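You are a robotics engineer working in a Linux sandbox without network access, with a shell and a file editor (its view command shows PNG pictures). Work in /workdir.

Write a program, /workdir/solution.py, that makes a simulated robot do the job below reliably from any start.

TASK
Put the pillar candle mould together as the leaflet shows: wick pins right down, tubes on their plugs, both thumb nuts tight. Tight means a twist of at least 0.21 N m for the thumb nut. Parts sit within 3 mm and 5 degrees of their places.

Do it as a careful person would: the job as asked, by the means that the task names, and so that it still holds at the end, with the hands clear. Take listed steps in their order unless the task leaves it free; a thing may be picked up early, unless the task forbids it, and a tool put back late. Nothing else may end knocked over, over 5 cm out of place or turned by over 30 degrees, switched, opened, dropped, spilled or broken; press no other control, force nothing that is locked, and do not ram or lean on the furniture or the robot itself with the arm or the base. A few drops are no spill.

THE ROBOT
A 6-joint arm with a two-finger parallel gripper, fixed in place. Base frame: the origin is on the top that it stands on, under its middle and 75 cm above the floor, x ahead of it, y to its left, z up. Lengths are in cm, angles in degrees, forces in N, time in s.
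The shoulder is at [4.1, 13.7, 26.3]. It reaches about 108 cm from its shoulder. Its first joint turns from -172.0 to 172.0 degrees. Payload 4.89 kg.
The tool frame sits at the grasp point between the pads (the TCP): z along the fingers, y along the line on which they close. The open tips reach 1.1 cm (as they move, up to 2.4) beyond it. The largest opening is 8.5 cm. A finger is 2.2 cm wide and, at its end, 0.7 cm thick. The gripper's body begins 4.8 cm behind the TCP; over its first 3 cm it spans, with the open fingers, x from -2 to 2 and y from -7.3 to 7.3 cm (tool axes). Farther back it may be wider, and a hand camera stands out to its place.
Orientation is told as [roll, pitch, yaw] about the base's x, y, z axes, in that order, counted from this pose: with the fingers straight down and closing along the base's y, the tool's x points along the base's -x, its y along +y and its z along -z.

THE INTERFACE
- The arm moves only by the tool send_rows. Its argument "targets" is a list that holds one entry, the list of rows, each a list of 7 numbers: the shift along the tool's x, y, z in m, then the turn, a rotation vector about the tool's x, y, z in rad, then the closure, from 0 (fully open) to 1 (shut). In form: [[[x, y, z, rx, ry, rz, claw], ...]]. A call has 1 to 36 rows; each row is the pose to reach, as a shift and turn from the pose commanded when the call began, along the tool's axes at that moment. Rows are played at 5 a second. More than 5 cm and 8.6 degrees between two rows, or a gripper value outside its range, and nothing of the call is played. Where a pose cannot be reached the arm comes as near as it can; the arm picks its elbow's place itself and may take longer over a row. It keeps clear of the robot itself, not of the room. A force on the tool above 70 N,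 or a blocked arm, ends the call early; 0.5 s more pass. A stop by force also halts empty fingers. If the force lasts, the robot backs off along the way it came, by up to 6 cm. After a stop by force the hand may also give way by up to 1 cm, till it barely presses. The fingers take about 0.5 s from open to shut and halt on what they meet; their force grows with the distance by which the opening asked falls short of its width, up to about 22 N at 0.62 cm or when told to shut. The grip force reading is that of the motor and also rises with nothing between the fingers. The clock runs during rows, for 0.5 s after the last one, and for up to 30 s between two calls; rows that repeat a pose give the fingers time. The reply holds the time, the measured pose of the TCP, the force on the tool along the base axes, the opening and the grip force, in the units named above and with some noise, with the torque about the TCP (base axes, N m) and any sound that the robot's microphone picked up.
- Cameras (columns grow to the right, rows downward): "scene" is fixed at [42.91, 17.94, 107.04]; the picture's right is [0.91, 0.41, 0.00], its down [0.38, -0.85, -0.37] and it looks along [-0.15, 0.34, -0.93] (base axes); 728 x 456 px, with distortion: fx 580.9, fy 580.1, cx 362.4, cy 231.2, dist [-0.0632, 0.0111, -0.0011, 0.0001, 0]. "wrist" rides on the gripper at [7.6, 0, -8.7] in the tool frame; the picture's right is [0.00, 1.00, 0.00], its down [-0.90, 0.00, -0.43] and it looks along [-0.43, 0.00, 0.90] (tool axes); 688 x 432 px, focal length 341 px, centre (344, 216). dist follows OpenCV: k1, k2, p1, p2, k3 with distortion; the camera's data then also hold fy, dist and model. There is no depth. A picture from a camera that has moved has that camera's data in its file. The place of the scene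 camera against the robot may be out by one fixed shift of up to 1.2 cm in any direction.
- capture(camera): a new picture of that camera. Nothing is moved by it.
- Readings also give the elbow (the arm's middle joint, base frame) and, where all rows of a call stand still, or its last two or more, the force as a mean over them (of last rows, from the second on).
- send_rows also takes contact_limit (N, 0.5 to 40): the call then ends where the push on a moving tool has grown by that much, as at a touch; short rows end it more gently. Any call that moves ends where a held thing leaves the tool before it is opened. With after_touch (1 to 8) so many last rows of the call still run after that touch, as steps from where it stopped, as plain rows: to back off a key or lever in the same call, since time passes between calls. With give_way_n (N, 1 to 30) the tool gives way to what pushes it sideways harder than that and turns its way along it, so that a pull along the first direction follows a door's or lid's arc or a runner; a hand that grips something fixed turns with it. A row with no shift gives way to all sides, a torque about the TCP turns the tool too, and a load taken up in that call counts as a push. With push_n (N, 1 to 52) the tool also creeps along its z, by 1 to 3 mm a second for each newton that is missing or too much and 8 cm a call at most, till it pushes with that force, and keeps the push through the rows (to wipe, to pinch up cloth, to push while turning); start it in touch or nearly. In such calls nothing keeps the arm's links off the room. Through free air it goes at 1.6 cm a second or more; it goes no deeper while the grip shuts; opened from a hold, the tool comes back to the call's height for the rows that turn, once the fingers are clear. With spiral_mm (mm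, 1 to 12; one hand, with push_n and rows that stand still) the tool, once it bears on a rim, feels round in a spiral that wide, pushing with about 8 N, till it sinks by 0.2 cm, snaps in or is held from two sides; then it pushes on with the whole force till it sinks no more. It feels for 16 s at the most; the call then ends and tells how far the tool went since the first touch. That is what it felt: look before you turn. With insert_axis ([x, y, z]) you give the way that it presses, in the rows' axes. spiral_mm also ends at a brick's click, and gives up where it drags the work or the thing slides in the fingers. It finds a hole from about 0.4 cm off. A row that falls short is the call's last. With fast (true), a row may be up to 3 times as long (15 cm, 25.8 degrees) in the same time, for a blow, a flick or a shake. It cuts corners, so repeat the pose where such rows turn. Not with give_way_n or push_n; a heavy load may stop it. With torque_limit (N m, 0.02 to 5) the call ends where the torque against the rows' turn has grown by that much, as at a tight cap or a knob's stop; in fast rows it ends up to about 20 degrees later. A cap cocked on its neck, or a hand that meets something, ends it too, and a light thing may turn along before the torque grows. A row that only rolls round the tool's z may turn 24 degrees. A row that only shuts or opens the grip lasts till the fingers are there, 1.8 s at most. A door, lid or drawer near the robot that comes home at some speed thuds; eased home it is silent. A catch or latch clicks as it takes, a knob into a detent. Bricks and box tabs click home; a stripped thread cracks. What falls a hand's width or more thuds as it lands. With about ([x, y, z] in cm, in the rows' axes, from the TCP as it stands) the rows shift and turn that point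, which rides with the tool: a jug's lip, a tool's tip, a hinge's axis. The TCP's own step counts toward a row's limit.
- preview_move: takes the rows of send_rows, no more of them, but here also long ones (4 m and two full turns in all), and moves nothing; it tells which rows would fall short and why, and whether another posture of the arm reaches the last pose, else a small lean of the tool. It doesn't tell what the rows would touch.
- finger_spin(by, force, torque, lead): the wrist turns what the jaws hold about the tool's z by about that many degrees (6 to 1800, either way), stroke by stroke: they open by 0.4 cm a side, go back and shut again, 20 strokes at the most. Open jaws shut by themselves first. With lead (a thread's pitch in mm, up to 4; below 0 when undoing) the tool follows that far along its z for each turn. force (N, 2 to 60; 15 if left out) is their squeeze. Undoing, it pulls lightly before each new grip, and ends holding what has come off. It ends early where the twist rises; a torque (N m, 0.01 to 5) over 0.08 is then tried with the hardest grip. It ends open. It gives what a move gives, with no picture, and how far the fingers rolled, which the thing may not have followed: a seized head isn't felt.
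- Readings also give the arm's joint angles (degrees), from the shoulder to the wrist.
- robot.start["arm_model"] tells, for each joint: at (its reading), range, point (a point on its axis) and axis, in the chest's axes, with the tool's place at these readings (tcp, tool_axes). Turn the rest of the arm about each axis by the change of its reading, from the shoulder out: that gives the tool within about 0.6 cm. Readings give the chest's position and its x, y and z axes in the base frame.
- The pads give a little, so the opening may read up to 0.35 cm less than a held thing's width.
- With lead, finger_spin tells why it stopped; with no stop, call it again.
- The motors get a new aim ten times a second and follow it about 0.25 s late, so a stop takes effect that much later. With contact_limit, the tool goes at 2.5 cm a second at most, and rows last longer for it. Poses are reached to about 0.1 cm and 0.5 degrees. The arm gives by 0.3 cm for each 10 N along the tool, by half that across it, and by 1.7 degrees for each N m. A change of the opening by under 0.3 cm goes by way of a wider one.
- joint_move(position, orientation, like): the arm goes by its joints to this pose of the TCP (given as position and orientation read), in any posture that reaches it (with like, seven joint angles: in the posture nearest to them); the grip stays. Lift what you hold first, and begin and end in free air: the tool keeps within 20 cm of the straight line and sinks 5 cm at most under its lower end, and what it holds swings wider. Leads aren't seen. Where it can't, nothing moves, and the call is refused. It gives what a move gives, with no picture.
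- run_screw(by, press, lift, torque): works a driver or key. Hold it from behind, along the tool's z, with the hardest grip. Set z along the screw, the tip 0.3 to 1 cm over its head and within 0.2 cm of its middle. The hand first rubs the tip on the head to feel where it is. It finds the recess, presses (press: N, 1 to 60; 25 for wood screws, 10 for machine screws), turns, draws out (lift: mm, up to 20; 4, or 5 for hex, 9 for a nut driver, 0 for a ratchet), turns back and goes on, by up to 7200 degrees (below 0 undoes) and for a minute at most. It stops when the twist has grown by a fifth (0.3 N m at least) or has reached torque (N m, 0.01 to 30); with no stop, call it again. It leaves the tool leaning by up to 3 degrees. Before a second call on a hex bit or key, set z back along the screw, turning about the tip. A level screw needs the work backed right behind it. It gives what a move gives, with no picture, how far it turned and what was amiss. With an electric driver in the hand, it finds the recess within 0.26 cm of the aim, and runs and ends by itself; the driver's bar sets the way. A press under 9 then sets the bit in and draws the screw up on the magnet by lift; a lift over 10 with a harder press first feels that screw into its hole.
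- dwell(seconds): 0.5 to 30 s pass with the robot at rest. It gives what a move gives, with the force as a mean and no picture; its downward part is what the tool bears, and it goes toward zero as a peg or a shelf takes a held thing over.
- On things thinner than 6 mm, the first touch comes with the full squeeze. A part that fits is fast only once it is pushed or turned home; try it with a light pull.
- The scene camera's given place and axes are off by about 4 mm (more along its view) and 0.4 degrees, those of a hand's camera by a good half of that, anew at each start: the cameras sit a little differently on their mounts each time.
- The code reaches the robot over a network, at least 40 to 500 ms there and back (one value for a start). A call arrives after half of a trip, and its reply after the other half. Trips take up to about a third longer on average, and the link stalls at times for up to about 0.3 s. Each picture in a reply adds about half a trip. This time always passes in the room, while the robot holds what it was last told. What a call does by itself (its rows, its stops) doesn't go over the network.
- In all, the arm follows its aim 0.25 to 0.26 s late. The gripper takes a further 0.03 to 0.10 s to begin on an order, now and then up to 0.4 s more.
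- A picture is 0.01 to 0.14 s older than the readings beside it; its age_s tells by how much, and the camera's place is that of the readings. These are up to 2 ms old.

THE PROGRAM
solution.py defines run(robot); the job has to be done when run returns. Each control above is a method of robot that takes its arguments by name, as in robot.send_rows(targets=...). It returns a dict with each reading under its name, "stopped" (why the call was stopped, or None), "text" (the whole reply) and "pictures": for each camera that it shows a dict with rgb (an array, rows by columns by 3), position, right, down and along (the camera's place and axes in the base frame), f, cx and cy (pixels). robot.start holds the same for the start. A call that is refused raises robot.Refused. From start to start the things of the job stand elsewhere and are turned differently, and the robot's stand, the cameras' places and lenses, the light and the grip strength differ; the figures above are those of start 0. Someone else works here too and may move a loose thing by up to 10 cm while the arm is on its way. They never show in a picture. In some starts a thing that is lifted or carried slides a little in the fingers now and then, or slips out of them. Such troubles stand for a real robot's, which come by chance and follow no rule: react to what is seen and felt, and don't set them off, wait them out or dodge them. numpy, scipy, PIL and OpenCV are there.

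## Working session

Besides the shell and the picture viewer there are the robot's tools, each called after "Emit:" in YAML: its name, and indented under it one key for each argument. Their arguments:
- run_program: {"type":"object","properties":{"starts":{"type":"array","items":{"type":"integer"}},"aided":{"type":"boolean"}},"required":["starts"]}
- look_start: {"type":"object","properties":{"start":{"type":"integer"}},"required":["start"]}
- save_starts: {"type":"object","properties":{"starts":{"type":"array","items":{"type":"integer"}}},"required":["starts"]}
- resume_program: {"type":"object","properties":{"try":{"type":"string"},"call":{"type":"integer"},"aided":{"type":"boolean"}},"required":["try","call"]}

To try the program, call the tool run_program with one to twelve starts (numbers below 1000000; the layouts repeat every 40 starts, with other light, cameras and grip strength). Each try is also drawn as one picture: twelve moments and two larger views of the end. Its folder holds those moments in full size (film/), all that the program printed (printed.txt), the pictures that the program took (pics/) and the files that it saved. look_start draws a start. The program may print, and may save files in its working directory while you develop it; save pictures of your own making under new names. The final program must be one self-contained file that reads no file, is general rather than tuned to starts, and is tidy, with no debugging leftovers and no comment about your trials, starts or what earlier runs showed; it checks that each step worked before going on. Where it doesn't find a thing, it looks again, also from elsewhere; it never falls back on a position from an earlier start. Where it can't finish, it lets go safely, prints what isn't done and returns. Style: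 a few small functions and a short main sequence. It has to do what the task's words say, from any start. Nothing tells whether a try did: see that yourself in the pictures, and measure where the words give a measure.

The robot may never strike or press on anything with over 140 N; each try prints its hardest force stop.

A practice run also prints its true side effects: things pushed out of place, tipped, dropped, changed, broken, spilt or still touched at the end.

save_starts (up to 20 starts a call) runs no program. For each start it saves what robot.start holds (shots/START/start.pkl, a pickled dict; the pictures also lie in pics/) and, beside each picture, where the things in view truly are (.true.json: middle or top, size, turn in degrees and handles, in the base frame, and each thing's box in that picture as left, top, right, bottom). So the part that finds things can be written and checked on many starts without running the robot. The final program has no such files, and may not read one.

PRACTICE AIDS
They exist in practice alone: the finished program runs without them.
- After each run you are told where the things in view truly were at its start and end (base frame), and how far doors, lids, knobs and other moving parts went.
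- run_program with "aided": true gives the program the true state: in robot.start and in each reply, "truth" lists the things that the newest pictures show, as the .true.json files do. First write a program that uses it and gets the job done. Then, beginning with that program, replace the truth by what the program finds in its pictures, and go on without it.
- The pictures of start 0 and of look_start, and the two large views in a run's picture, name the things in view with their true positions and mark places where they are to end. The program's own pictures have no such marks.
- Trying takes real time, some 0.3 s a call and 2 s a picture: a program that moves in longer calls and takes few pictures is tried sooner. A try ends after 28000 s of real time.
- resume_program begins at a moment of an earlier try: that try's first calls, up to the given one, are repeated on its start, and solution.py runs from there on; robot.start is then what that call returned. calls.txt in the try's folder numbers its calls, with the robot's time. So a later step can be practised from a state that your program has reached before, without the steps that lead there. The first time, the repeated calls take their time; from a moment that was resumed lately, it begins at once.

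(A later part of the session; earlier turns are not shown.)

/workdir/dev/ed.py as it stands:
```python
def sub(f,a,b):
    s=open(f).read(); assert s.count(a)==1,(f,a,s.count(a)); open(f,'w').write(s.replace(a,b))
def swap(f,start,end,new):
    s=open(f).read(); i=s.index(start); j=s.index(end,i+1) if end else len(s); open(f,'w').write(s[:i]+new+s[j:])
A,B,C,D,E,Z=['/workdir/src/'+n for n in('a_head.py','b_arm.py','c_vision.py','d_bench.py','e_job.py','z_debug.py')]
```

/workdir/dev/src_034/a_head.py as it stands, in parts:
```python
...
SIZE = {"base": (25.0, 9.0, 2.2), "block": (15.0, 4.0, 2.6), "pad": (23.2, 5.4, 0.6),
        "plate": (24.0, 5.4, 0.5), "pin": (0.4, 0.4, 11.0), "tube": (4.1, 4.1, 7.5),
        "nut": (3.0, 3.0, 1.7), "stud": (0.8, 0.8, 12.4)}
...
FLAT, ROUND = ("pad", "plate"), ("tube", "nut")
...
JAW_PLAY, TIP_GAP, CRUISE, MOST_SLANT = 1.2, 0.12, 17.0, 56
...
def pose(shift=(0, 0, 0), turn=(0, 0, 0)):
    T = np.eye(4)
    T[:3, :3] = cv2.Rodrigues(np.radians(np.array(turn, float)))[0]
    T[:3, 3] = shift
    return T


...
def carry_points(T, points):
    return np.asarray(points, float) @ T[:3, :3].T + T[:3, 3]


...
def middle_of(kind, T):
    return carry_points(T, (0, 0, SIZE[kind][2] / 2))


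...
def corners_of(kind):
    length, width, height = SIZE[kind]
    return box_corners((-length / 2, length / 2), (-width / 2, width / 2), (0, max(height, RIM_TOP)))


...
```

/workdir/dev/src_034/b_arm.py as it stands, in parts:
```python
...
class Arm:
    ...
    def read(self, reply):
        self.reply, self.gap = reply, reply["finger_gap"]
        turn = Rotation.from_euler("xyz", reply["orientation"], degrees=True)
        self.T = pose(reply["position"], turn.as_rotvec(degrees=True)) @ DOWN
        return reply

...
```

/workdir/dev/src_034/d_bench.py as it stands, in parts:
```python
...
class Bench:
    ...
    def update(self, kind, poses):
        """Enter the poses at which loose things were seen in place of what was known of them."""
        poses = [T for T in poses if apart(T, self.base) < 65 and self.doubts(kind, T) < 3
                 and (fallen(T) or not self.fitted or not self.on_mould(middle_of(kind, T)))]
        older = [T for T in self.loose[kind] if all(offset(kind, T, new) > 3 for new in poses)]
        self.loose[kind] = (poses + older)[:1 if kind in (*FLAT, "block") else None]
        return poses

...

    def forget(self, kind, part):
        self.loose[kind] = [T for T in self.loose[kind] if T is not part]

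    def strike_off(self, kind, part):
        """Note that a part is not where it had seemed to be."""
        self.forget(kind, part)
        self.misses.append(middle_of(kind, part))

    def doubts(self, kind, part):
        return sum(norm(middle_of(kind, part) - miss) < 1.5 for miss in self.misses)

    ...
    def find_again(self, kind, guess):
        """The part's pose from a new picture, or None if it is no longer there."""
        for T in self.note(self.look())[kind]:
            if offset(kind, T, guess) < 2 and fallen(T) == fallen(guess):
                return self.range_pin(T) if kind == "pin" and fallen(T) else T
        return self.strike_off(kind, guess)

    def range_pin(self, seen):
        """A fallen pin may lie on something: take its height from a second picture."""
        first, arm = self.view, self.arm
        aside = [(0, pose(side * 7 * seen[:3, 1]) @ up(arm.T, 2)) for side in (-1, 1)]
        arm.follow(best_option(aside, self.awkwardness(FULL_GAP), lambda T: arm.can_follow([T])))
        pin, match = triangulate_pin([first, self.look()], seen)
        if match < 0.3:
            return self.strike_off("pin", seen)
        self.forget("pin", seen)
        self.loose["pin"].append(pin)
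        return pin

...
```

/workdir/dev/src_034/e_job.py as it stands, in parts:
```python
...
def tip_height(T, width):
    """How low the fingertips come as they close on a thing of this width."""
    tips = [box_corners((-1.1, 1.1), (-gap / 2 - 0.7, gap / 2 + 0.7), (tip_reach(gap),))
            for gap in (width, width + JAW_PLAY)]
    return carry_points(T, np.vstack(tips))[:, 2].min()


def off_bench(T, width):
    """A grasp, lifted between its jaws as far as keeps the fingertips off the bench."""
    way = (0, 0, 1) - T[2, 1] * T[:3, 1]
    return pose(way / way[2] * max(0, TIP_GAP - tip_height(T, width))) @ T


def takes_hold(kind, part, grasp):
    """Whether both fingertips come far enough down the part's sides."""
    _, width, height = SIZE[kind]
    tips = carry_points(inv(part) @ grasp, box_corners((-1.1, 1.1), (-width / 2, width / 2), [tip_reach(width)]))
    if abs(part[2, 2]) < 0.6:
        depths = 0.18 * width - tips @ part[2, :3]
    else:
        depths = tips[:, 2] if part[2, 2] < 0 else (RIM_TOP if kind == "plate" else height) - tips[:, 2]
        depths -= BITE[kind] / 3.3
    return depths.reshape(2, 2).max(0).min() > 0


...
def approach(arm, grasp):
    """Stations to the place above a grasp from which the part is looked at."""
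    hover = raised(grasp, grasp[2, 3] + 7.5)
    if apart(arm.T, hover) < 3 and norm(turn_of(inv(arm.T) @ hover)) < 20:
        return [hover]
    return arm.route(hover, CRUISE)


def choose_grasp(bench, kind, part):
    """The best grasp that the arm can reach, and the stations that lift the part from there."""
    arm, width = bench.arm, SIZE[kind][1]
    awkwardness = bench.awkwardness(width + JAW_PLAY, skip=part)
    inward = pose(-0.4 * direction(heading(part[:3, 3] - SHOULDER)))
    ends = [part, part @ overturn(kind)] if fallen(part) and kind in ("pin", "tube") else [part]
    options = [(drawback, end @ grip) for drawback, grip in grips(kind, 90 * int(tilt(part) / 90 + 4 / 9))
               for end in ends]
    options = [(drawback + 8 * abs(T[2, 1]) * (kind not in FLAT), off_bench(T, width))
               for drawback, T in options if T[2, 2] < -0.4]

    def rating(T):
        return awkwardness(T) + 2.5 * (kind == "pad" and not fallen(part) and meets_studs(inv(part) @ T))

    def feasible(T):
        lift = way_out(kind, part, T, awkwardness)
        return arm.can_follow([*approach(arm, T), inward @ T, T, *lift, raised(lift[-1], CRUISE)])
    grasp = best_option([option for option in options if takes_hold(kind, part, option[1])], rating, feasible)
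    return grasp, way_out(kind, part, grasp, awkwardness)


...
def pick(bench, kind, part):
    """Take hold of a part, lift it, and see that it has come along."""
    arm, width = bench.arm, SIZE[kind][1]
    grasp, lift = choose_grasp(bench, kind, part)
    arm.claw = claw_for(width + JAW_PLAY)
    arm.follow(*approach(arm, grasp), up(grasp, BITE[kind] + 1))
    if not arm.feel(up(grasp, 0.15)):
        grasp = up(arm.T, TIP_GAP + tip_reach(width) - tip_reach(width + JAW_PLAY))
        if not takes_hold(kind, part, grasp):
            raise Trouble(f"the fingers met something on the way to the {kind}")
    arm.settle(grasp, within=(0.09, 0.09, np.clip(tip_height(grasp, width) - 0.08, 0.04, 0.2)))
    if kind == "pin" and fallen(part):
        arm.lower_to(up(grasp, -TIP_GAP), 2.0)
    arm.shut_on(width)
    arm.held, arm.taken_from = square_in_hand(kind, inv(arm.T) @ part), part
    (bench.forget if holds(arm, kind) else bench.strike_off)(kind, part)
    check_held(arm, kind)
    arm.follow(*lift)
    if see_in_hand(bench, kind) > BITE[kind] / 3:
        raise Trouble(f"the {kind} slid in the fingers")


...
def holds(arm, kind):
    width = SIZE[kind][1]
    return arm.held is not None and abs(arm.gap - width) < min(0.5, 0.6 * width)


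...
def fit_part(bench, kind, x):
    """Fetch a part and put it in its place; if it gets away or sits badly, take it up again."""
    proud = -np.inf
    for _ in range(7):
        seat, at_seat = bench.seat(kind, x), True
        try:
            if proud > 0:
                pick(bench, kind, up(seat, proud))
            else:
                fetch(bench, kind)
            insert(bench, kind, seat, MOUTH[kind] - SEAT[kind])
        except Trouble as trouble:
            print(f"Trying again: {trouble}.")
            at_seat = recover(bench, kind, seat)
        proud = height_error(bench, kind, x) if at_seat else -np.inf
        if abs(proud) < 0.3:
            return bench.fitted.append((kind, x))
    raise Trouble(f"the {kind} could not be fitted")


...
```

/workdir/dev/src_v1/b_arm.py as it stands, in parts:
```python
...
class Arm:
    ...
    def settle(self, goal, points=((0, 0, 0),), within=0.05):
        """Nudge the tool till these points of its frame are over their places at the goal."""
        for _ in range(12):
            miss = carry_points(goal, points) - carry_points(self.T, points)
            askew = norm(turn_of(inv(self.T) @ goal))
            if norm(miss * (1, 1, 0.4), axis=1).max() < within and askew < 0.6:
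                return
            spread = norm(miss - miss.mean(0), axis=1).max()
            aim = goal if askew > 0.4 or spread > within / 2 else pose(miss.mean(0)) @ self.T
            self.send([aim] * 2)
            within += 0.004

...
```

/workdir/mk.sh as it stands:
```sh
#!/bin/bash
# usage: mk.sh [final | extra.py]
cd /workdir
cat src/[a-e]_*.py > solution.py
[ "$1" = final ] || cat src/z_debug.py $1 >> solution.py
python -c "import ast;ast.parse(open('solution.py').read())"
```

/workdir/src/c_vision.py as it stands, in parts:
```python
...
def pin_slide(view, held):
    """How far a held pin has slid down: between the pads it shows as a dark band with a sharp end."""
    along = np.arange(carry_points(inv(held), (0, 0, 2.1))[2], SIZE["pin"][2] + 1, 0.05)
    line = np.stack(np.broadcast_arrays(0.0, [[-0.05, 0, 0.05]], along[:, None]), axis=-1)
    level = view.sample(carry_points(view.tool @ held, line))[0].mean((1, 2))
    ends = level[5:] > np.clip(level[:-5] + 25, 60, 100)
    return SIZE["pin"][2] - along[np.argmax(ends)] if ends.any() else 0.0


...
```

```bash
cd /workdir && grep -n "grasp pin\|TROUBLE\|picked" runs/034_start61/log.txt | cut -c1-170 | tail -50; grep -n -B12 -A6 "TROUBLE" runs/034_start51/log.txt | cut -c1-230 | grep -v "TRUE"
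```

```text
63:* picked pad [ 2.08  0.01 -1.33][-0.06 -7.47  1.02] #29
99:   grasp pin (32.58 77.39 0.60 y172.6 t0.0) held [-0.    0.   -8.81][ 0. -0.  0.] room 9.4 clear 3.39 wrist 15.5
104:   grasp pin (32.55 77.45 0.60 y172.5 t0.0) held [-0.    0.   -8.81][ 0. -0.  0.] room 9.4 clear 3.39 wrist 15.5
117:!! TROUBLE in pick the pin slid in the fingers
142:   grasp pin (32.59 77.43 0.60 y172.6 t0.0) held [ 0.    0.   -8.81][ 0. -0.  0.] room 9.4 clear 3.39 wrist 15.5
147:   grasp pin (32.56 77.44 0.60 y172.6 t0.0) held [ 0.    0.   -8.81][ 0. -0.  0.] room 9.4 clear 3.39 wrist 15.5
159:!! TROUBLE in pick the pin slid in the fingers
190:   grasp pin (32.65 77.46 0.60 y172.4 t0.0) held [ 0.    0.   -8.81][ 0. -0.  0.] room 9.3 clear 3.39 wrist 15.5
195:   grasp pin (32.65 77.45 0.60 y172.5 t0.0) held [-0.    0.   -8.81][ 0. -0.  0.] room 9.3 clear 3.39 wrist 15.5
200:!! TROUBLE in pick the pin is not in the fingers
212:   grasp pin (37.63 76.76 0.60 y172.5 t0.0) held [-0.    0.   -8.81][ 0. -0.  0.] room 8.2 clear 3.39 wrist 15.5
217:   grasp pin (37.54 76.78 0.60 y172.6 t0.0) held [ 0.    0.   -8.81][ 0. -0.  0.] room 8.2 clear 3.39 wrist 15.5
228:* picked pin [-0.04  0.   -8.8 ][ 0.  -0.1  0. ] #123
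260:   grasp pin (42.50 76.13 0.60 y172.6 t0.0) held [-0.    0.   -8.81][ 0. -0.  0.] room 6.8 clear 4.39 wrist 17.1
265:   grasp pin (42.52 76.13 0.60 y172.5 t0.0) held [ 0.    0.   -8.81][ 0. -0.  0.] room 6.8 clear 4.39 wrist 18.3
276:* picked pin [ 0.02  0.   -8.81][ 0. -0.  0.] #151
316:   grasp pin (43.67 77.59 2.86 y-179.6 t89.5) held [-8.2   0.   -0.61][ 0. 90.  0.] room 8.6 clear -1.47 wrist 2.7
319:!! TROUBLE in pick the fingers met something on the way to the pin
338:   grasp pin (43.58 77.58 2.67 y179.9 t88.3) held [-8.2   0.   -0.61][ 0. 90.  0.] room 8.5 clear -1.62 wrist 2.6
342:!! TROUBLE in pick the fingers met something on the way to the pin
361:   grasp pin (43.59 77.43 2.61 y178.9 t88.1) held [-8.2   0.   -0.61][ 0. 90.  0.] room 8.6 clear -1.67 wrist 2.6
364:!! TROUBLE in pick the fingers met something on the way to the pin
383:   grasp pin (32.71 77.65 3.06 y178.2 t90.4) held [-8.2   0.   -0.61][ 0. 90.  0.] room 0.2 clear -1.07 wrist 16.3
391:!! TROUBLE in pick the pin is not in the fingers
405:   grasp pin (37.63 76.88 0.60 y173.2 t0.0) held [ 0.    0.   -8.81][ 0. -0.  0.] room 8.1 clear 3.39 wrist 15.5
410:   grasp pin (37.63 76.84 0.60 y173.2 t0.0) held [ 0.    0.   -8.81][ 0. -0.  0.] room 8.1 clear 3.39 wrist 15.5
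415:!! TROUBLE in pick the pin is not in the fingers
427:   grasp pin (42.60 76.27 0.60 y173.1 t0.0) held [-0.    0.   -8.81][ 0. -0.  0.] room 6.6 clear 3.39 wrist 15.5
432:   grasp pin (42.56 76.25 0.60 y173.2 t0.0) held [-0.    0.   -8.81][ 0. -0.  0.] room 6.6 clear 3.39 wrist 15.5
437:!! TROUBLE in pick the pin is not in the fingers
456:   grasp pin (32.55 77.24 2.82 y-2.1 t89.8) held [-7.66  0.    2.33][  0. 111.   0.] room 4.3 clear -1.82 wrist 8.8
459:!! TROUBLE in pick the fingers met something on the way to the pin
359-* ok tube #196
360-  #197 can_follow<feasible<best_option would fall short: row 18, 19, 20, 21, 22, 23, 24, 25, 26, 27, 28, 29, 30, 31, 32, 33, 34, 35 (row 18: the arm would meet the robot's body; short by 1.1 cm and 2.0 degrees; no clear postur
361-  #198 can_follow<feasible<best_option would fall short: row 18, 19, 20, 21, 22, 23, 24, 25, 26, 27, 28, 29, 30, 31, 32, 33, 34, 35 (row 18: the arm would meet the robot's body; short by 1.5 cm and 2.0 degrees; no clear postur
362-  #199 can_follow<feasible<best_option would fall short: row 18, 19, 20, 21, 22, 23, 24, 25, 26, 27, 28, 29, 30, 31, 32, 33, 34, 35 (row 18: the arm would meet the robot's body; short by 0.6 cm and 1.0 degrees; no clear postur
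363-  #200 can_follow<feasible<best_option would fall short: row 24, 25, 26 (row 24: the arm would meet the robot's body; short by 0.7 cm and 0.0 degrees; another posture of the arm reaches the last pose)
364-  #201 can_follow<feasible<best_option would fall short: row 21, 22, 34, 35 (row 21: the arm would meet the robot's body; short by 1.4 cm and 0.0 degrees; another posture of the arm reaches the last pose)
365-  #202 can_follow<feasible<best_option would fall short: row 19, 20, 21, 22, 23, 24, 25, 26, 27, 28, 29, 30, 31 (row 19: the arm would meet the robot's body; short by 2.1 cm and 0.0 degrees; another posture of the arm reaches 
366-  #203 can_follow<feasible<best_option would fall short: row 24, 25, 26 (row 24: the arm would meet the robot's body; short by 0.3 cm and 0.0 degrees; another posture of the arm reaches the last pose)
367-  #204 can_follow<feasible<best_option would fall short: row 21, 22, 23, 24, 25, 26, 27, 28, 29, 30, 31, 32, 33 (row 21: the arm would meet the robot's body; short by 2.1 cm and 0.0 degrees; another posture of the arm reaches 
368-  #205 can_follow<feasible<best_option every row is in reach
369-   grasp plate (23.95 -1.97 -0.29 y103.7 t1.4) held [-0.58  0.   -3.81][  0. -35.   0.] room 3.2 clear 1.48 wrist 7.8
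370-  #206 follow<locate<fetch 415.8 [24.65, -4.53, 15.27] [1.9, 35.2, -75.0] F [-0.1, -0.3, 0.3] Tq [0.03, -0.01, 0.03] gap 8.54 out of reach, approached as far as the arm can: row 18 (row 18: the arm would meet the robot's body;
371:!! TROUBLE in locate the arm did not get there (out of reach)
372-  #207 follow<let_go<recover 417.2 [24.74, -4.67, 16.98] [1.9, 35.2, -75.1] F [0.7, 0.6, 0.7] Tq [0.0, 0.0, 0.01] gap 8.54 mF[0.01, -0.06, 0.11]
373-  #208 can_follow<best_option<aim_at every row is in reach
374-  #209 follow<travel<aim_at 420.8 [30.4, -2.21, 22.56] [-15.4, 14.9, -82.2] F [0.3, 0.3, -0.2] Tq [-0.03, -0.01, 0.02] gap 8.54 mF[0.49, 0.0, -0.03]
375-  #210 look<look_at<scan taken
376-   saw plate(23.93 -2.30 -0.05 y103.3 t1.4)
377-  #211 can_follow<best_option<aim_at every row is in reach
378-  #212 follow<travel<aim_at 426.2 [22.59, -44.68, 19.62] [-0.1, 15.1, -40.1] F [-0.2, 0.4, -0.7] Tq [-0.01, -0.03, 0.04] gap 8.54 mF[0.03, -0.28, -0.08]
379-  #213 look<look_at<watch_base taken
380-   insp base [ 0.04  0.01 -0.  ][ 0.   -0.   -0.11] m0.92
381-   insp base [ 0.01 -0.01 -0.  ][ 0.   -0.   -0.04] m0.92
382-  #214 can_follow<feasible<best_option would fall short: row 17, 18, 19, 20, 21, 22, 23, 24, 25, 26, 27, 28, 29, 30, 31, 32, 33 (row 17: the arm would meet the robot's body; short by 1.4 cm and 1.0 degrees; no clear posture re
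383-  #215 can_follow<feasible<best_option would fall short: row 17, 18, 19, 20, 21, 22, 23, 24, 25, 26, 27, 28, 29, 30, 31, 32, 33 (row 17: the arm would meet the robot's body; short by 1.2 cm and 1.0 degrees; no clear posture re
384-  #216 can_follow<feasible<best_option would fall short: row 17, 18, 19, 20, 21, 22, 23, 24, 25, 26, 27, 28, 29, 30, 31, 32, 33 (row 17: the arm would meet the robot's body; short by 1.7 cm and 2.0 degrees; no clear posture re
385-  #217 can_follow<feasible<best_option would fall short: row 24, 25, 26, 32, 33 (row 24: the arm would meet the robot's body; short by 1.1 cm and 0.0 degrees; another posture of the arm reaches the last pose)
386-  #218 can_follow<feasible<best_option every row is in reach
387-   grasp plate (23.93 -2.30 -0.05 y103.3 t1.4) held [-0.74  0.   -3.62][  0. -35.   0.] room 3.0 clear 1.48 wrist 11.0
388-  #219 follow<locate<fetch 432.8 [24.37, -4.76, 16.16] [1.8, 34.9, -75.3] F [-0.9, 0.7, -0.2] Tq [-0.01, -0.01, 0.03] gap 8.54 out of reach, approached as far as the arm can: row 14 (row 14: the arm would meet the robot's body
389:!! TROUBLE in locate the arm did not get there (out of reach)
390-  #220 follow<let_go<recover 434.2 [24.34, -4.69, 16.97] [1.8, 34.9, -75.3] F [0.3, -0.3, 0.3] Tq [0.02, -0.02, -0.01] gap 8.54 mF[0.04, 0.0, 0.17]
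391-  #221 can_follow<best_option<aim_at every row is in reach
392-  #222 follow<travel<aim_at 437.8 [30.01, -2.65, 22.16] [-15.3, 14.5, -82.3] F [-0.1, 0.0, 0.2] Tq [0.01, -0.01, 0.0] gap 8.54 mF[0.25, -0.18, -0.03]
393-  #223 look<look_at<scan taken
394-   saw plate(23.94 -2.30 -0.07 y103.2 t1.5)
395-  #224 can_follow<best_option<aim_at every row is in reach
```

```bash
cd /workdir && sed -n '/#205 /,/#250 /p' runs/034_start51/log.txt | grep -v "would fall\|TRUE\|taken" | cut -c1-420; grep -c "out of reach" runs/03[234]*/log.txt | grep -v ":0"
```

```text
  #205 can_follow<feasible<best_option every row is in reach
   grasp plate (23.95 -1.97 -0.29 y103.7 t1.4) held [-0.58  0.   -3.81][  0. -35.   0.] room 3.2 clear 1.48 wrist 7.8
  #206 follow<locate<fetch 415.8 [24.65, -4.53, 15.27] [1.9, 35.2, -75.0] F [-0.1, -0.3, 0.3] Tq [0.03, -0.01, 0.03] gap 8.54 out of reach, approached as far as the arm can: row 18 (row 18: the arm would meet the robot's body; short by 2.0 cm and 0.0 degrees)
!! TROUBLE in locate the arm did not get there (out of reach)
  #207 follow<let_go<recover 417.2 [24.74, -4.67, 16.98] [1.9, 35.2, -75.1] F [0.7, 0.6, 0.7] Tq [0.0, 0.0, 0.01] gap 8.54 mF[0.01, -0.06, 0.11]
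  #208 can_follow<best_option<aim_at every row is in reach
  #209 follow<travel<aim_at 420.8 [30.4, -2.21, 22.56] [-15.4, 14.9, -82.2] F [0.3, 0.3, -0.2] Tq [-0.03, -0.01, 0.02] gap 8.54 mF[0.49, 0.0, -0.03]
   saw plate(23.93 -2.30 -0.05 y103.3 t1.4)
  #211 can_follow<best_option<aim_at every row is in reach
  #212 follow<travel<aim_at 426.2 [22.59, -44.68, 19.62] [-0.1, 15.1, -40.1] F [-0.2, 0.4, -0.7] Tq [-0.01, -0.03, 0.04] gap 8.54 mF[0.03, -0.28, -0.08]
   insp base [ 0.04  0.01 -0.  ][ 0.   -0.   -0.11] m0.92
   insp base [ 0.01 -0.01 -0.  ][ 0.   -0.   -0.04] m0.92
  #218 can_follow<feasible<best_option every row is in reach
   grasp plate (23.93 -2.30 -0.05 y103.3 t1.4) held [-0.74  0.   -3.62][  0. -35.   0.] room 3.0 clear 1.48 wrist 11.0
  #219 follow<locate<fetch 432.8 [24.37, -4.76, 16.16] [1.8, 34.9, -75.3] F [-0.9, 0.7, -0.2] Tq [-0.01, -0.01, 0.03] gap 8.54 out of reach, approached as far as the arm can: row 14 (row 14: the arm would meet the robot's body; short by 2.6 cm and 0.0 degrees)
!! TROUBLE in locate the arm did not get there (out of reach)
  #220 follow<let_go<recover 434.2 [24.34, -4.69, 16.97] [1.8, 34.9, -75.3] F [0.3, -0.3, 0.3] Tq [0.02, -0.02, -0.01] gap 8.54 mF[0.04, 0.0, 0.17]
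  #221 can_follow<best_option<aim_at every row is in reach
  #222 follow<travel<aim_at 437.8 [30.01, -2.65, 22.16] [-15.3, 14.5, -82.3] F [-0.1, 0.0, 0.2] Tq [0.01, -0.01, 0.0] gap 8.54 mF[0.25, -0.18, -0.03]
   saw plate(23.94 -2.30 -0.07 y103.2 t1.5)
  #224 can_follow<best_option<aim_at every row is in reach
  #225 follow<travel<aim_at 443.3 [22.99, -44.47, 19.18] [0.1, 15.2, -40.1] F [0.0, -0.5, 0.2] Tq [-0.01, 0.0, -0.03] gap 8.54 mF[0.08, -0.43, 0.01]
   insp base [ 0.01 -0.01 -0.  ][ 0.   -0.    0.07] m0.92
   insp base [ 0.01 -0.01 -0.  ][ 0.   -0.   -0.03] m0.92
  #234 can_follow<feasible<best_option every row is in reach
   grasp plate (23.94 -2.30 -0.07 y103.2 t1.5) held [-0.73  0.   -3.64][  0. -35.   0.] room 3.1 clear 1.48 wrist 11.0
  #235 follow<locate<fetch 451.1 [24.31, -5.02, 10.11] [1.8, 34.9, -75.7] F [0.5, -0.1, 0.1] Tq [0.02, -0.01, 0.0] gap 8.54 mF[-0.07, -0.51, -0.93]
   saw plate(23.94 -2.24 -0.03 y103.2 t0.3)
  #243 can_follow<feasible<best_option every row is in reach
   grasp plate (23.94 -2.24 -0.03 y103.2 t0.3) held [-0.78  0.   -3.55][  0. -35.   0.] room 3.5 clear 1.49 wrist 10.9
  #244 follow<pick<fetch 456.4 [24.63, -4.78, 4.86] [0.5, 35.2, -76.4] F [-0.8, 0.1, 0.2] Tq [0.02, -0.01, 0.02] gap 6.65 mF[0.1, 0.09, -0.34]
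  #245 feel<pick<fetch 458.4 [24.73, -4.92, 2.19] [0.1, 35.2, -76.6] F [-0.9, 0.2, -0.4] Tq [0.0, 0.01, -0.02] gap 6.65
  #246 settle<pick<fetch 459.5 [24.44, -4.88, 2.46] [0.1, 35.2, -76.6] F [0.1, -0.6, -0.4] Tq [0.04, 0.0, -0.02] gap 6.65
  #247 settle<pick<fetch 460.6 [24.6, -4.84, 2.46] [0.1, 35.2, -76.6] F [-0.5, -0.1, 0.3] Tq [-0.02, 0.04, 0.0] gap 6.65
  #248 settle<pick<fetch 461.7 [24.52, -4.79, 2.44] [0.1, 35.2, -76.6] F [-0.3, -0.2, 0.5] Tq [0.01, 0.0, -0.04] gap 6.59
  #249 shut_on<pick<fetch 464.1 [24.55, -4.82, 2.45] [0.1, 35.2, -76.6] F [-0.4, -0.1, -0.5] Tq [-0.02, 0.01, -0.03] gap 5.39 mF[-0.02, -0.07, 0.45]
  #250 follow<pick<fetch 465.6 [24.64, -4.91, 5.35] [-0.3, 35.3, -76.9] F [-0.2, 1.1, -0.5] Tq [-0.04, 0.03, -0.02] gap 5.39 mF[0.01, 0.24, -0.29]
runs/032_start27/log.txt:7
runs/032_start30/log.txt:1
runs/033_start39/log.txt:2
runs/034_start51/log.txt:4
```

```bash
cd /workdir && python - <<'E'
exec(open('dev/ed.py').read())
sub(C,'''    return SIZE["pin"][2] - along[np.argmax(ends)] if ends.any() else 0.0''','''    return SIZE["pin"][2] - along[np.argmax(ends) + 4] if ends.any() else 0.0''')
swap(E,'def off_bench(','def takes_hold(','''def off_ground(T, width, ground):
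    """A grasp, lifted between its jaws as far as keeps the fingertips above this height."""
    way = (0, 0, 1) - T[2, 1] * T[:3, 1]
    return pose(way / way[2] * max(0, ground + TIP_GAP - tip_height(T, width))) @ T


''')
sub(E,'''    options = [(drawback + 8 * abs(T[2, 1]) * (kind not in FLAT), off_bench(T, width))
''','''    ground = max(0, carry_points(part, corners_of(kind))[:, 2].min()) if kind == "pin" else 0
    options = [(drawback + 8 * abs(T[2, 1]) * (kind not in FLAT), off_ground(T, width, ground))
''')
sub(E,'[*approach(arm, T), inward @ T, T, *lift,','[*approach(arm, inward @ T), inward @ T, T, *lift,')
sub(E,'''    (bench.forget if holds(arm, kind) else bench.strike_off)(kind, part)
''','''    bench.forget(kind, part, doubts=0 if holds(arm, kind) else 2)
''')
swap(D,'    def forget(','    def doubts(','''    def forget(self, kind, part, doubts=0):
        """Note that a part has left its place or, with doubts, that it only seemed to be there."""
        self.loose[kind] = [T for T in self.loose[kind] if T is not part]
        self.misses += [middle_of(kind, part)] * doubts

''')
sub(D,'return self.strike_off(kind, guess)','return self.forget(kind, guess, doubts=1)')
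sub(D,'return self.strike_off("pin", seen)','return self.forget("pin", seen, doubts=1)')
sub(D,'self.doubts(kind, T) < 3','self.doubts(kind, T) < 5')
sub(E,'for _ in range(7):','for _ in range(12):')
E
grep -n "off_bench\|strike_off" src/*.py dev/x_*.py; sed -n '/def off_ground/,/def meets/p' src/e_job.py; cat dev/x_drop.py; cat dev/state.py
```

```text
def off_ground(T, width, ground):
    """A grasp, lifted between its jaws as far as keeps the fingertips above this height."""
    way = (0, 0, 1) - T[2, 1] * T[:3, 1]
    return pose(way / way[2] * max(0, ground + TIP_GAP - tip_height(T, width))) @ T


def takes_hold(kind, part, grasp):
    """Whether both fingertips come far enough down the part's sides."""
    _, width, height = SIZE[kind]
    tips = carry_points(inv(part) @ grasp, box_corners((-1.1, 1.1), (-width / 2, width / 2), [tip_reach(width)]))
    if abs(part[2, 2]) < 0.6:
        depths = 0.18 * width - tips @ part[2, :3]
    else:
        depths = tips[:, 2] if part[2, 2] < 0 else (RIM_TOP if kind == "plate" else height) - tips[:, 2]
        depths -= BITE[kind] / 3.3
    return depths.reshape(2, 2).max(0).min() > 0


def meets_studs(grip):

def _dev(robot):
    bench = Bench(Arm(robot)); arm = bench.arm
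    bench.survey()
    rng = np.random.default_rng(int(abs(bench.base[0, 3]) * 1000))
    real, done = _G['insert'], set()
    def insert(bench, kind, seat, mouth):
        key = (kind, round(seat[0, 3] / 3), round(seat[1, 3] / 3))
        if kind == 'pin' and key not in done and len(done) < 3 and mouth != 2.0:
            done.add(key)
            arm.follow(raised(pose((*rng.normal(0, 1.5, 2), 0)) @ arm.T, rng.uniform(15, 21)))
            arm.set_gap(3); arm.shut_on(0.4)
            raise Trouble('TEST RELEASE')
        return real(bench, kind, seat, mouth)
    _G['insert'] = insert
    for kind, x in STEPS[:4]:
        fit_part(bench, kind, x)
# state.py RUN CALL 'code' [RUN CALL 'code' ...] -> dev/x_state.py : resume with the bench state of the last view at or before CALL
import sys,pickle,base64,zlib,re
out='def _dev(robot):\n    import base64,zlib\n    bench = Bench(Arm(robot)); arm = bench.arm\n'
for run,call,code in zip(*[iter(sys.argv[1:])]*3):
    V=[v for v in pickle.load(open(f'/workdir/runs/{run}/views.pkl','rb')) if v['n']<=int(call)][-1]
    S={k:V.get(k) for k in('camera','base','loose','fitted','bare','green','held','taken','mislaid','wood')}
    line=[l for l in open(f'/workdir/runs/{run}/log.txt') if re.match(r'  #(\d+) \S+ [\d.]+ \[',l) and int(l.split()[0][1:])<=int(call)][-1]
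    pos=re.search(r'\[.*?\]',line).group(0)
    out+=f'''    if norm(np.subtract(robot.start['position'], {pos})) < 0.15:
        S = pickle.loads(zlib.decompress(base64.b64decode({base64.b64encode(zlib.compress(pickle.dumps(S)))!r})))
        arm.camera, bench.base, bench.fitted, bench.mislaid = S['camera'], S['base'], S['fitted'], S['mislaid'] or set()
        bench.loose.update(S['loose']); bench.wooden, bench.green = [np.unpackbits(S[k])[:bench.green.size].reshape(bench.green.shape) > 0 for k in ('bare','green')]; bench.wooden &= ~bench.green | bool(S['wood'])
        arm.claw = 1.0 if robot.start['finger_force'] > 8 else max(0.0, claw_for(arm.gap))
        if robot.start['finger_force'] > 8: arm.held, arm.taken_from = S['held'], S['taken']
        bench.look()
'''+''.join('        '+l+'\n' for l in code.split('\n'))+'        return\n'
open('/workdir/dev/x_state.py','w').write(out+'    _log("!! no state")\n')
```

```bash
cd /workdir && python - <<'E'
exec(open('dev/ed.py').read())
sub(E,'bench.forget(kind, part, doubts=0 if holds(arm, kind) else 2)','bench.forget(kind, part, missed=not holds(arm, kind))')
swap(D,'    def forget(','    def doubts(','''    def forget(self, kind, part, missed=False):
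        """Note that a part has left its place or, if it was missed, that it only seemed to be there."""
        self.loose[kind] = [T for T in self.loose[kind] if T is not part]
        if missed:
            self.misses.append(middle_of(kind, part))

''')
sub(D,'guess, doubts=1)','guess, missed=True)')
sub(D,'seen, doubts=1)','seen, missed=True)')
sub(D,'self.doubts(kind, T) < 5','self.doubts(kind, T) < 3')
E
sed -n '/#151 /,/#185 /p' runs/034_start61/log.txt | grep -v "TRUE\|can_follow" | cut -c1-200
```

```text
  #151 look<see_in_hand<pick taken
   inhand pin [ 0.02  0.   -8.81][ 0. -0.  0.] d0.00 #151
* picked pin [ 0.02  0.   -8.81][ 0. -0.  0.] #151
  #153 follow<insert<fit_part 270.0 [18.97, 50.73, 26.88] [0.0, -0.3, 45.5] F [0.1, 0.1, -1.2] Tq [-0.01, -0.01, -0.02] gap 0.39 mF[-0.1, -0.25, -0.31]
  #154 look<see_in_hand<insert taken
   inhand pin [ 0.02  0.   -8.81][ 0. -0.  0.] d0.00 #154
  #155 feel<insert<fit_part 276.9 [18.97, 51.36, 12.7] [0.1, 0.0, 44.6] F [-1.3, 0.3, -0.6] Tq [0.03, -0.02, -0.01] gap 0.39
  #156 settle<insert<fit_part 277.9 [19.05, 51.15, 12.7] [0.1, 0.0, 44.6] F [-0.3, 0.8, 0.3] Tq [-0.02, 0.02, 0.0] gap 0.39
  #157 lower_to<insert<fit_part 284.5 [19.02, 51.17, 9.4] [0.1, 0.0, 44.6] F [-0.7, 0.4, 3.6] Tq [-0.02, 0.03, 0.01] gap 0.39 mF[-0.26, 0.18, 0.86]
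  #158 lower_to<insert<fit_part 285.7 [19.04, 51.14, 9.4] [0.3, 0.0, 44.6] F [-1.9, 0.9, 4.7] Tq [0.03, 0.08, -0.02] gap 0.39 mF[-0.93, -0.02, 4.2]
* left -0.01
  #159 set_gap<let_go<insert 287.7 [19.03, 51.14, 9.4] [0.3, 0.0, 44.6] F [-0.2, 0.1, 0.3] Tq [-0.02, 0.0, -0.02] gap 1.62 mF[0.14, -0.17, 0.03]
  #160 follow<let_go<insert 289.3 [19.05, 50.98, 16.92] [-0.1, 0.1, 44.6] F [-0.4, -0.5, -0.5] Tq [-0.01, 0.05, 0.0] gap 1.62 mF[-0.44, -0.34, 0.28]
  #162 follow<travel<aim_at 293.6 [18.91, 51.38, 19.38] [0.0, 15.0, -4.8] F [-0.1, 0.6, 0.5] Tq [0.02, 0.0, 0.0] gap 8.53 mF[-0.27, -0.06, 0.15]
  #163 look<look_at<watch_base taken
   insp base [ 0.02 -0.   -0.  ][ 0.   -0.    0.01] m0.99
* BAD pin #163
  #164 follow<travel<press_home 298.3 [18.9, 51.15, 16.98] [0.1, 0.2, 44.7] F [-0.3, 0.5, 0.7] Tq [-0.02, -0.01, -0.01] gap 0.0 mF[0.04, -0.08, 0.28]
  #165 feel<press_home<height_error 300.3 [18.99, 51.2, 14.55] [-0.1, -0.2, 45.2] F [0.3, -0.1, 0.4] Tq [-0.01, 0.0, 0.0] gap 0.0
  #166 lower_to<press_home<height_error 302.2 [19.02, 51.28, 13.94] [-0.1, -0.3, 45.2] F [0.5, 0.5, 5.0] Tq [0.02, 0.05, -0.05] gap 0.0 mF[-0.07, 0.21, 2.23]
  #167 lower_to<press_home<height_error 303.4 [19.02, 51.29, 13.95] [-0.1, -0.2, 45.2] F [0.4, -0.6, 2.3] Tq [0.01, -0.01, -0.01] gap 0.0 mF[-0.03, -0.1, 3.33]
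* left -0.06
  #168 follow<press_home<height_error 304.6 [18.95, 51.18, 16.91] [0.1, -0.2, 44.8] F [0.3, -0.2, -0.9] Tq [-0.02, 0.01, 0.01] gap 0.0 mF[-0.39, -0.12, 0.5]
* pressed -0.06
  #170 follow<travel<aim_at 310.0 [40.93, 77.17, 12.89] [0.0, 25.1, -20.1] F [-0.2, -0.4, -0.2] Tq [0.03, -0.02, 0.01] gap 8.52 mF[0.0, 0.34, -0.48]
  #171 look<find_again<locate taken
   saw block(37.60 76.82 0.00 y172.6 t0.0) tube(30.61 66.83 0.00 y-0.0 t0.0) pin(43.99 77.42 0.20 y0.0 t90.0)
  #173 follow<range_pin<find_again 311.9 [40.81, 70.14, 14.75] [0.0, 25.1, -20.1] F [-0.2, -0.6, -0.1] Tq [0.04, 0.0, 0.04] gap 8.52 mF[-0.14, -0.6, 0.02]
  #174 look<range_pin<find_again taken
   grasp pin (43.67 77.59 2.86 y-179.6 t89.5) held [-8.2   0.   -0.61][ 0. 90.  0.] room 8.6 clear -1.47 wrist 2.7
  #178 follow<pick<fetch 317.7 [40.89, 77.22, 9.16] [44.9, 0.5, 0.5] F [-0.3, -0.2, 1.2] Tq [-0.01, -0.01, -0.03] gap 1.59 mF[-0.1, -0.19, 0.07]
  #179 feel<pick<fetch 320.5 [40.99, 77.18, 5.41] [45.0, 0.4, 0.5] F [1.1, 1.1, 2.4] Tq [-0.01, -0.03, 0.01] gap 1.59 stopped in row 11 TOUCH
!! TROUBLE in pick the fingers met something on the way to the pin
  #180 follow<let_go<recover 322.2 [40.92, 77.25, 16.93] [44.9, 0.5, 0.5] F [0.4, 1.6, 0.8] Tq [0.01, 0.01, -0.02] gap 1.59 mF[-0.09, 0.07, 0.19]
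  #182 follow<travel<aim_at 326.4 [39.91, 77.18, 23.32] [0.2, 14.9, -0.1] F [1.0, 0.2, -0.6] Tq [-0.02, -0.01, 0.02] gap 8.5 mF[-0.19, -0.37, 0.27]
  #183 look<look_at<scan taken
   saw block(37.58 76.84 0.00 y172.5 t0.0) tube(30.62 66.87 0.00 y-0.0 t0.0) tube(43.85 57.80 -0.00 y0.0 t0.0) pin(44.15 77.64 0.20 y0.0 t90.0)
  #185 follow<travel<aim_at 331.2 [18.98, 51.15, 19.46] [-0.1, 15.2, -5.1] F [0.7, -0.5, -0.1] Tq [-0.02, 0.0, 0.01] gap 8.5 mF[0.03, -0.34, -0.02]
```

```bash
cd /workdir && python dev/state.py 034_start61 168 "bench.fitted = STEPS[:3]
fit_part(bench, *STEPS[3])" && ./mk.sh dev/x_state.py && ls runs | tail -3 && sed -n '166,170p' runs/034_start61/calls.txt | cut -c1-150
```

```text
034_start74
034_start76
034_start79
166 302.2 s send_rows
167 303.4 s send_rows
168 304.6 s send_rows
169 304.8 s preview_move
170 310.0 s send_rows
```

Emit:
resume_program:
  try: "034_start61"
  call: 168
  aided: true

```text
start 61: the program ran to its end; ended at 644 s after 213 calls; force stops 0; side effects: none; picture: runs/035_start61/film.png
truly, at the start (base frame, cm): red sealing pad middle [2.3, 36.2, 1.9], turned 115.0 degrees; blue pouring plate middle [-14.9, 36.0, 1.3], turned -46.0 degrees; wick pin middle [42.6, 76.2, 6.1], turned 83.0 degrees; mould tube middle [43.8, 57.8, 3.8], turned 115.0 degrees; wick pin middle [37.6, 76.8, 6.1], turned 83.0 degrees; mould tube middle [30.6, 66.9, 3.8], turned 64.0 degrees; wick pin middle [32.7, 77.5, 6.1], turned 83.0 degrees; mould tube middle [21.0, 86.2, 3.8], turned -53.0 degrees; thumb nut middle [5.8, 55.5, 0.9], turned -8.0 degrees; thumb nut middle [18.6, 67.0, 0.9], turned 144.0 degrees; mould base middle [19.0, 51.2, 6.2], turned 45.0 degrees
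truly, at the end (base frame, cm): red sealing pad middle [18.9, 51.2, 2.9], turned 45.0 degrees; blue pouring plate middle [-14.9, 36.1, 1.3], turned -47.0 degrees; wick pin middle [18.8, 51.1, 6.1], turned 75.0 degrees; mould tube middle [43.8, 57.8, 3.8], turned 115.0 degrees; wick pin middle [14.8, 46.8, 6.1], turned 125.0 degrees; mould tube middle [30.6, 66.9, 3.8], turned 64.0 degrees; wick pin middle [38.1, 77.6, 2.8], turned 90.0 degrees; mould tube middle [21.0, 86.2, 3.8], turned -53.0 degrees; thumb nut middle [5.8, 55.5, 0.9], turned -8.0 degrees; thumb nut middle [18.6, 67.0, 0.9], turned 144.0 degrees; mould base middle [19.0, 51.2, 6.2], turned 45.0 degrees; leaflet middle [-0.7, 70.7, 13.3], turned 44.0 degrees; plate rest middle [-1.9, 34.2, 0.6], turned 25.0 degrees; pin block middle [37.6, 76.8, 1.3], turned 83.0 degrees
Trying again: the pin was never where it had been seen.
Trying again: the pin is not in the fingers.
Trying again: the pin is not in the fingers.
Trying again: the pin is not in the fingers.
Trying again: the pin is not in the fingers.
Trying again: the pin is not in the fingers.
!! TROUBLE in locate the pin was never where it had been seen
!! TROUBLE in pick the pin is not in the fingers
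!! TROUBLE in pick the pin is not in the fingers
!! TROUBLE in pick the pin is not in the fingers
!! TROUBLE in pick the pin is not in the fingers
!! TROUBLE in pick the pin is not in the fingers
!! ENDED no pin was found
```

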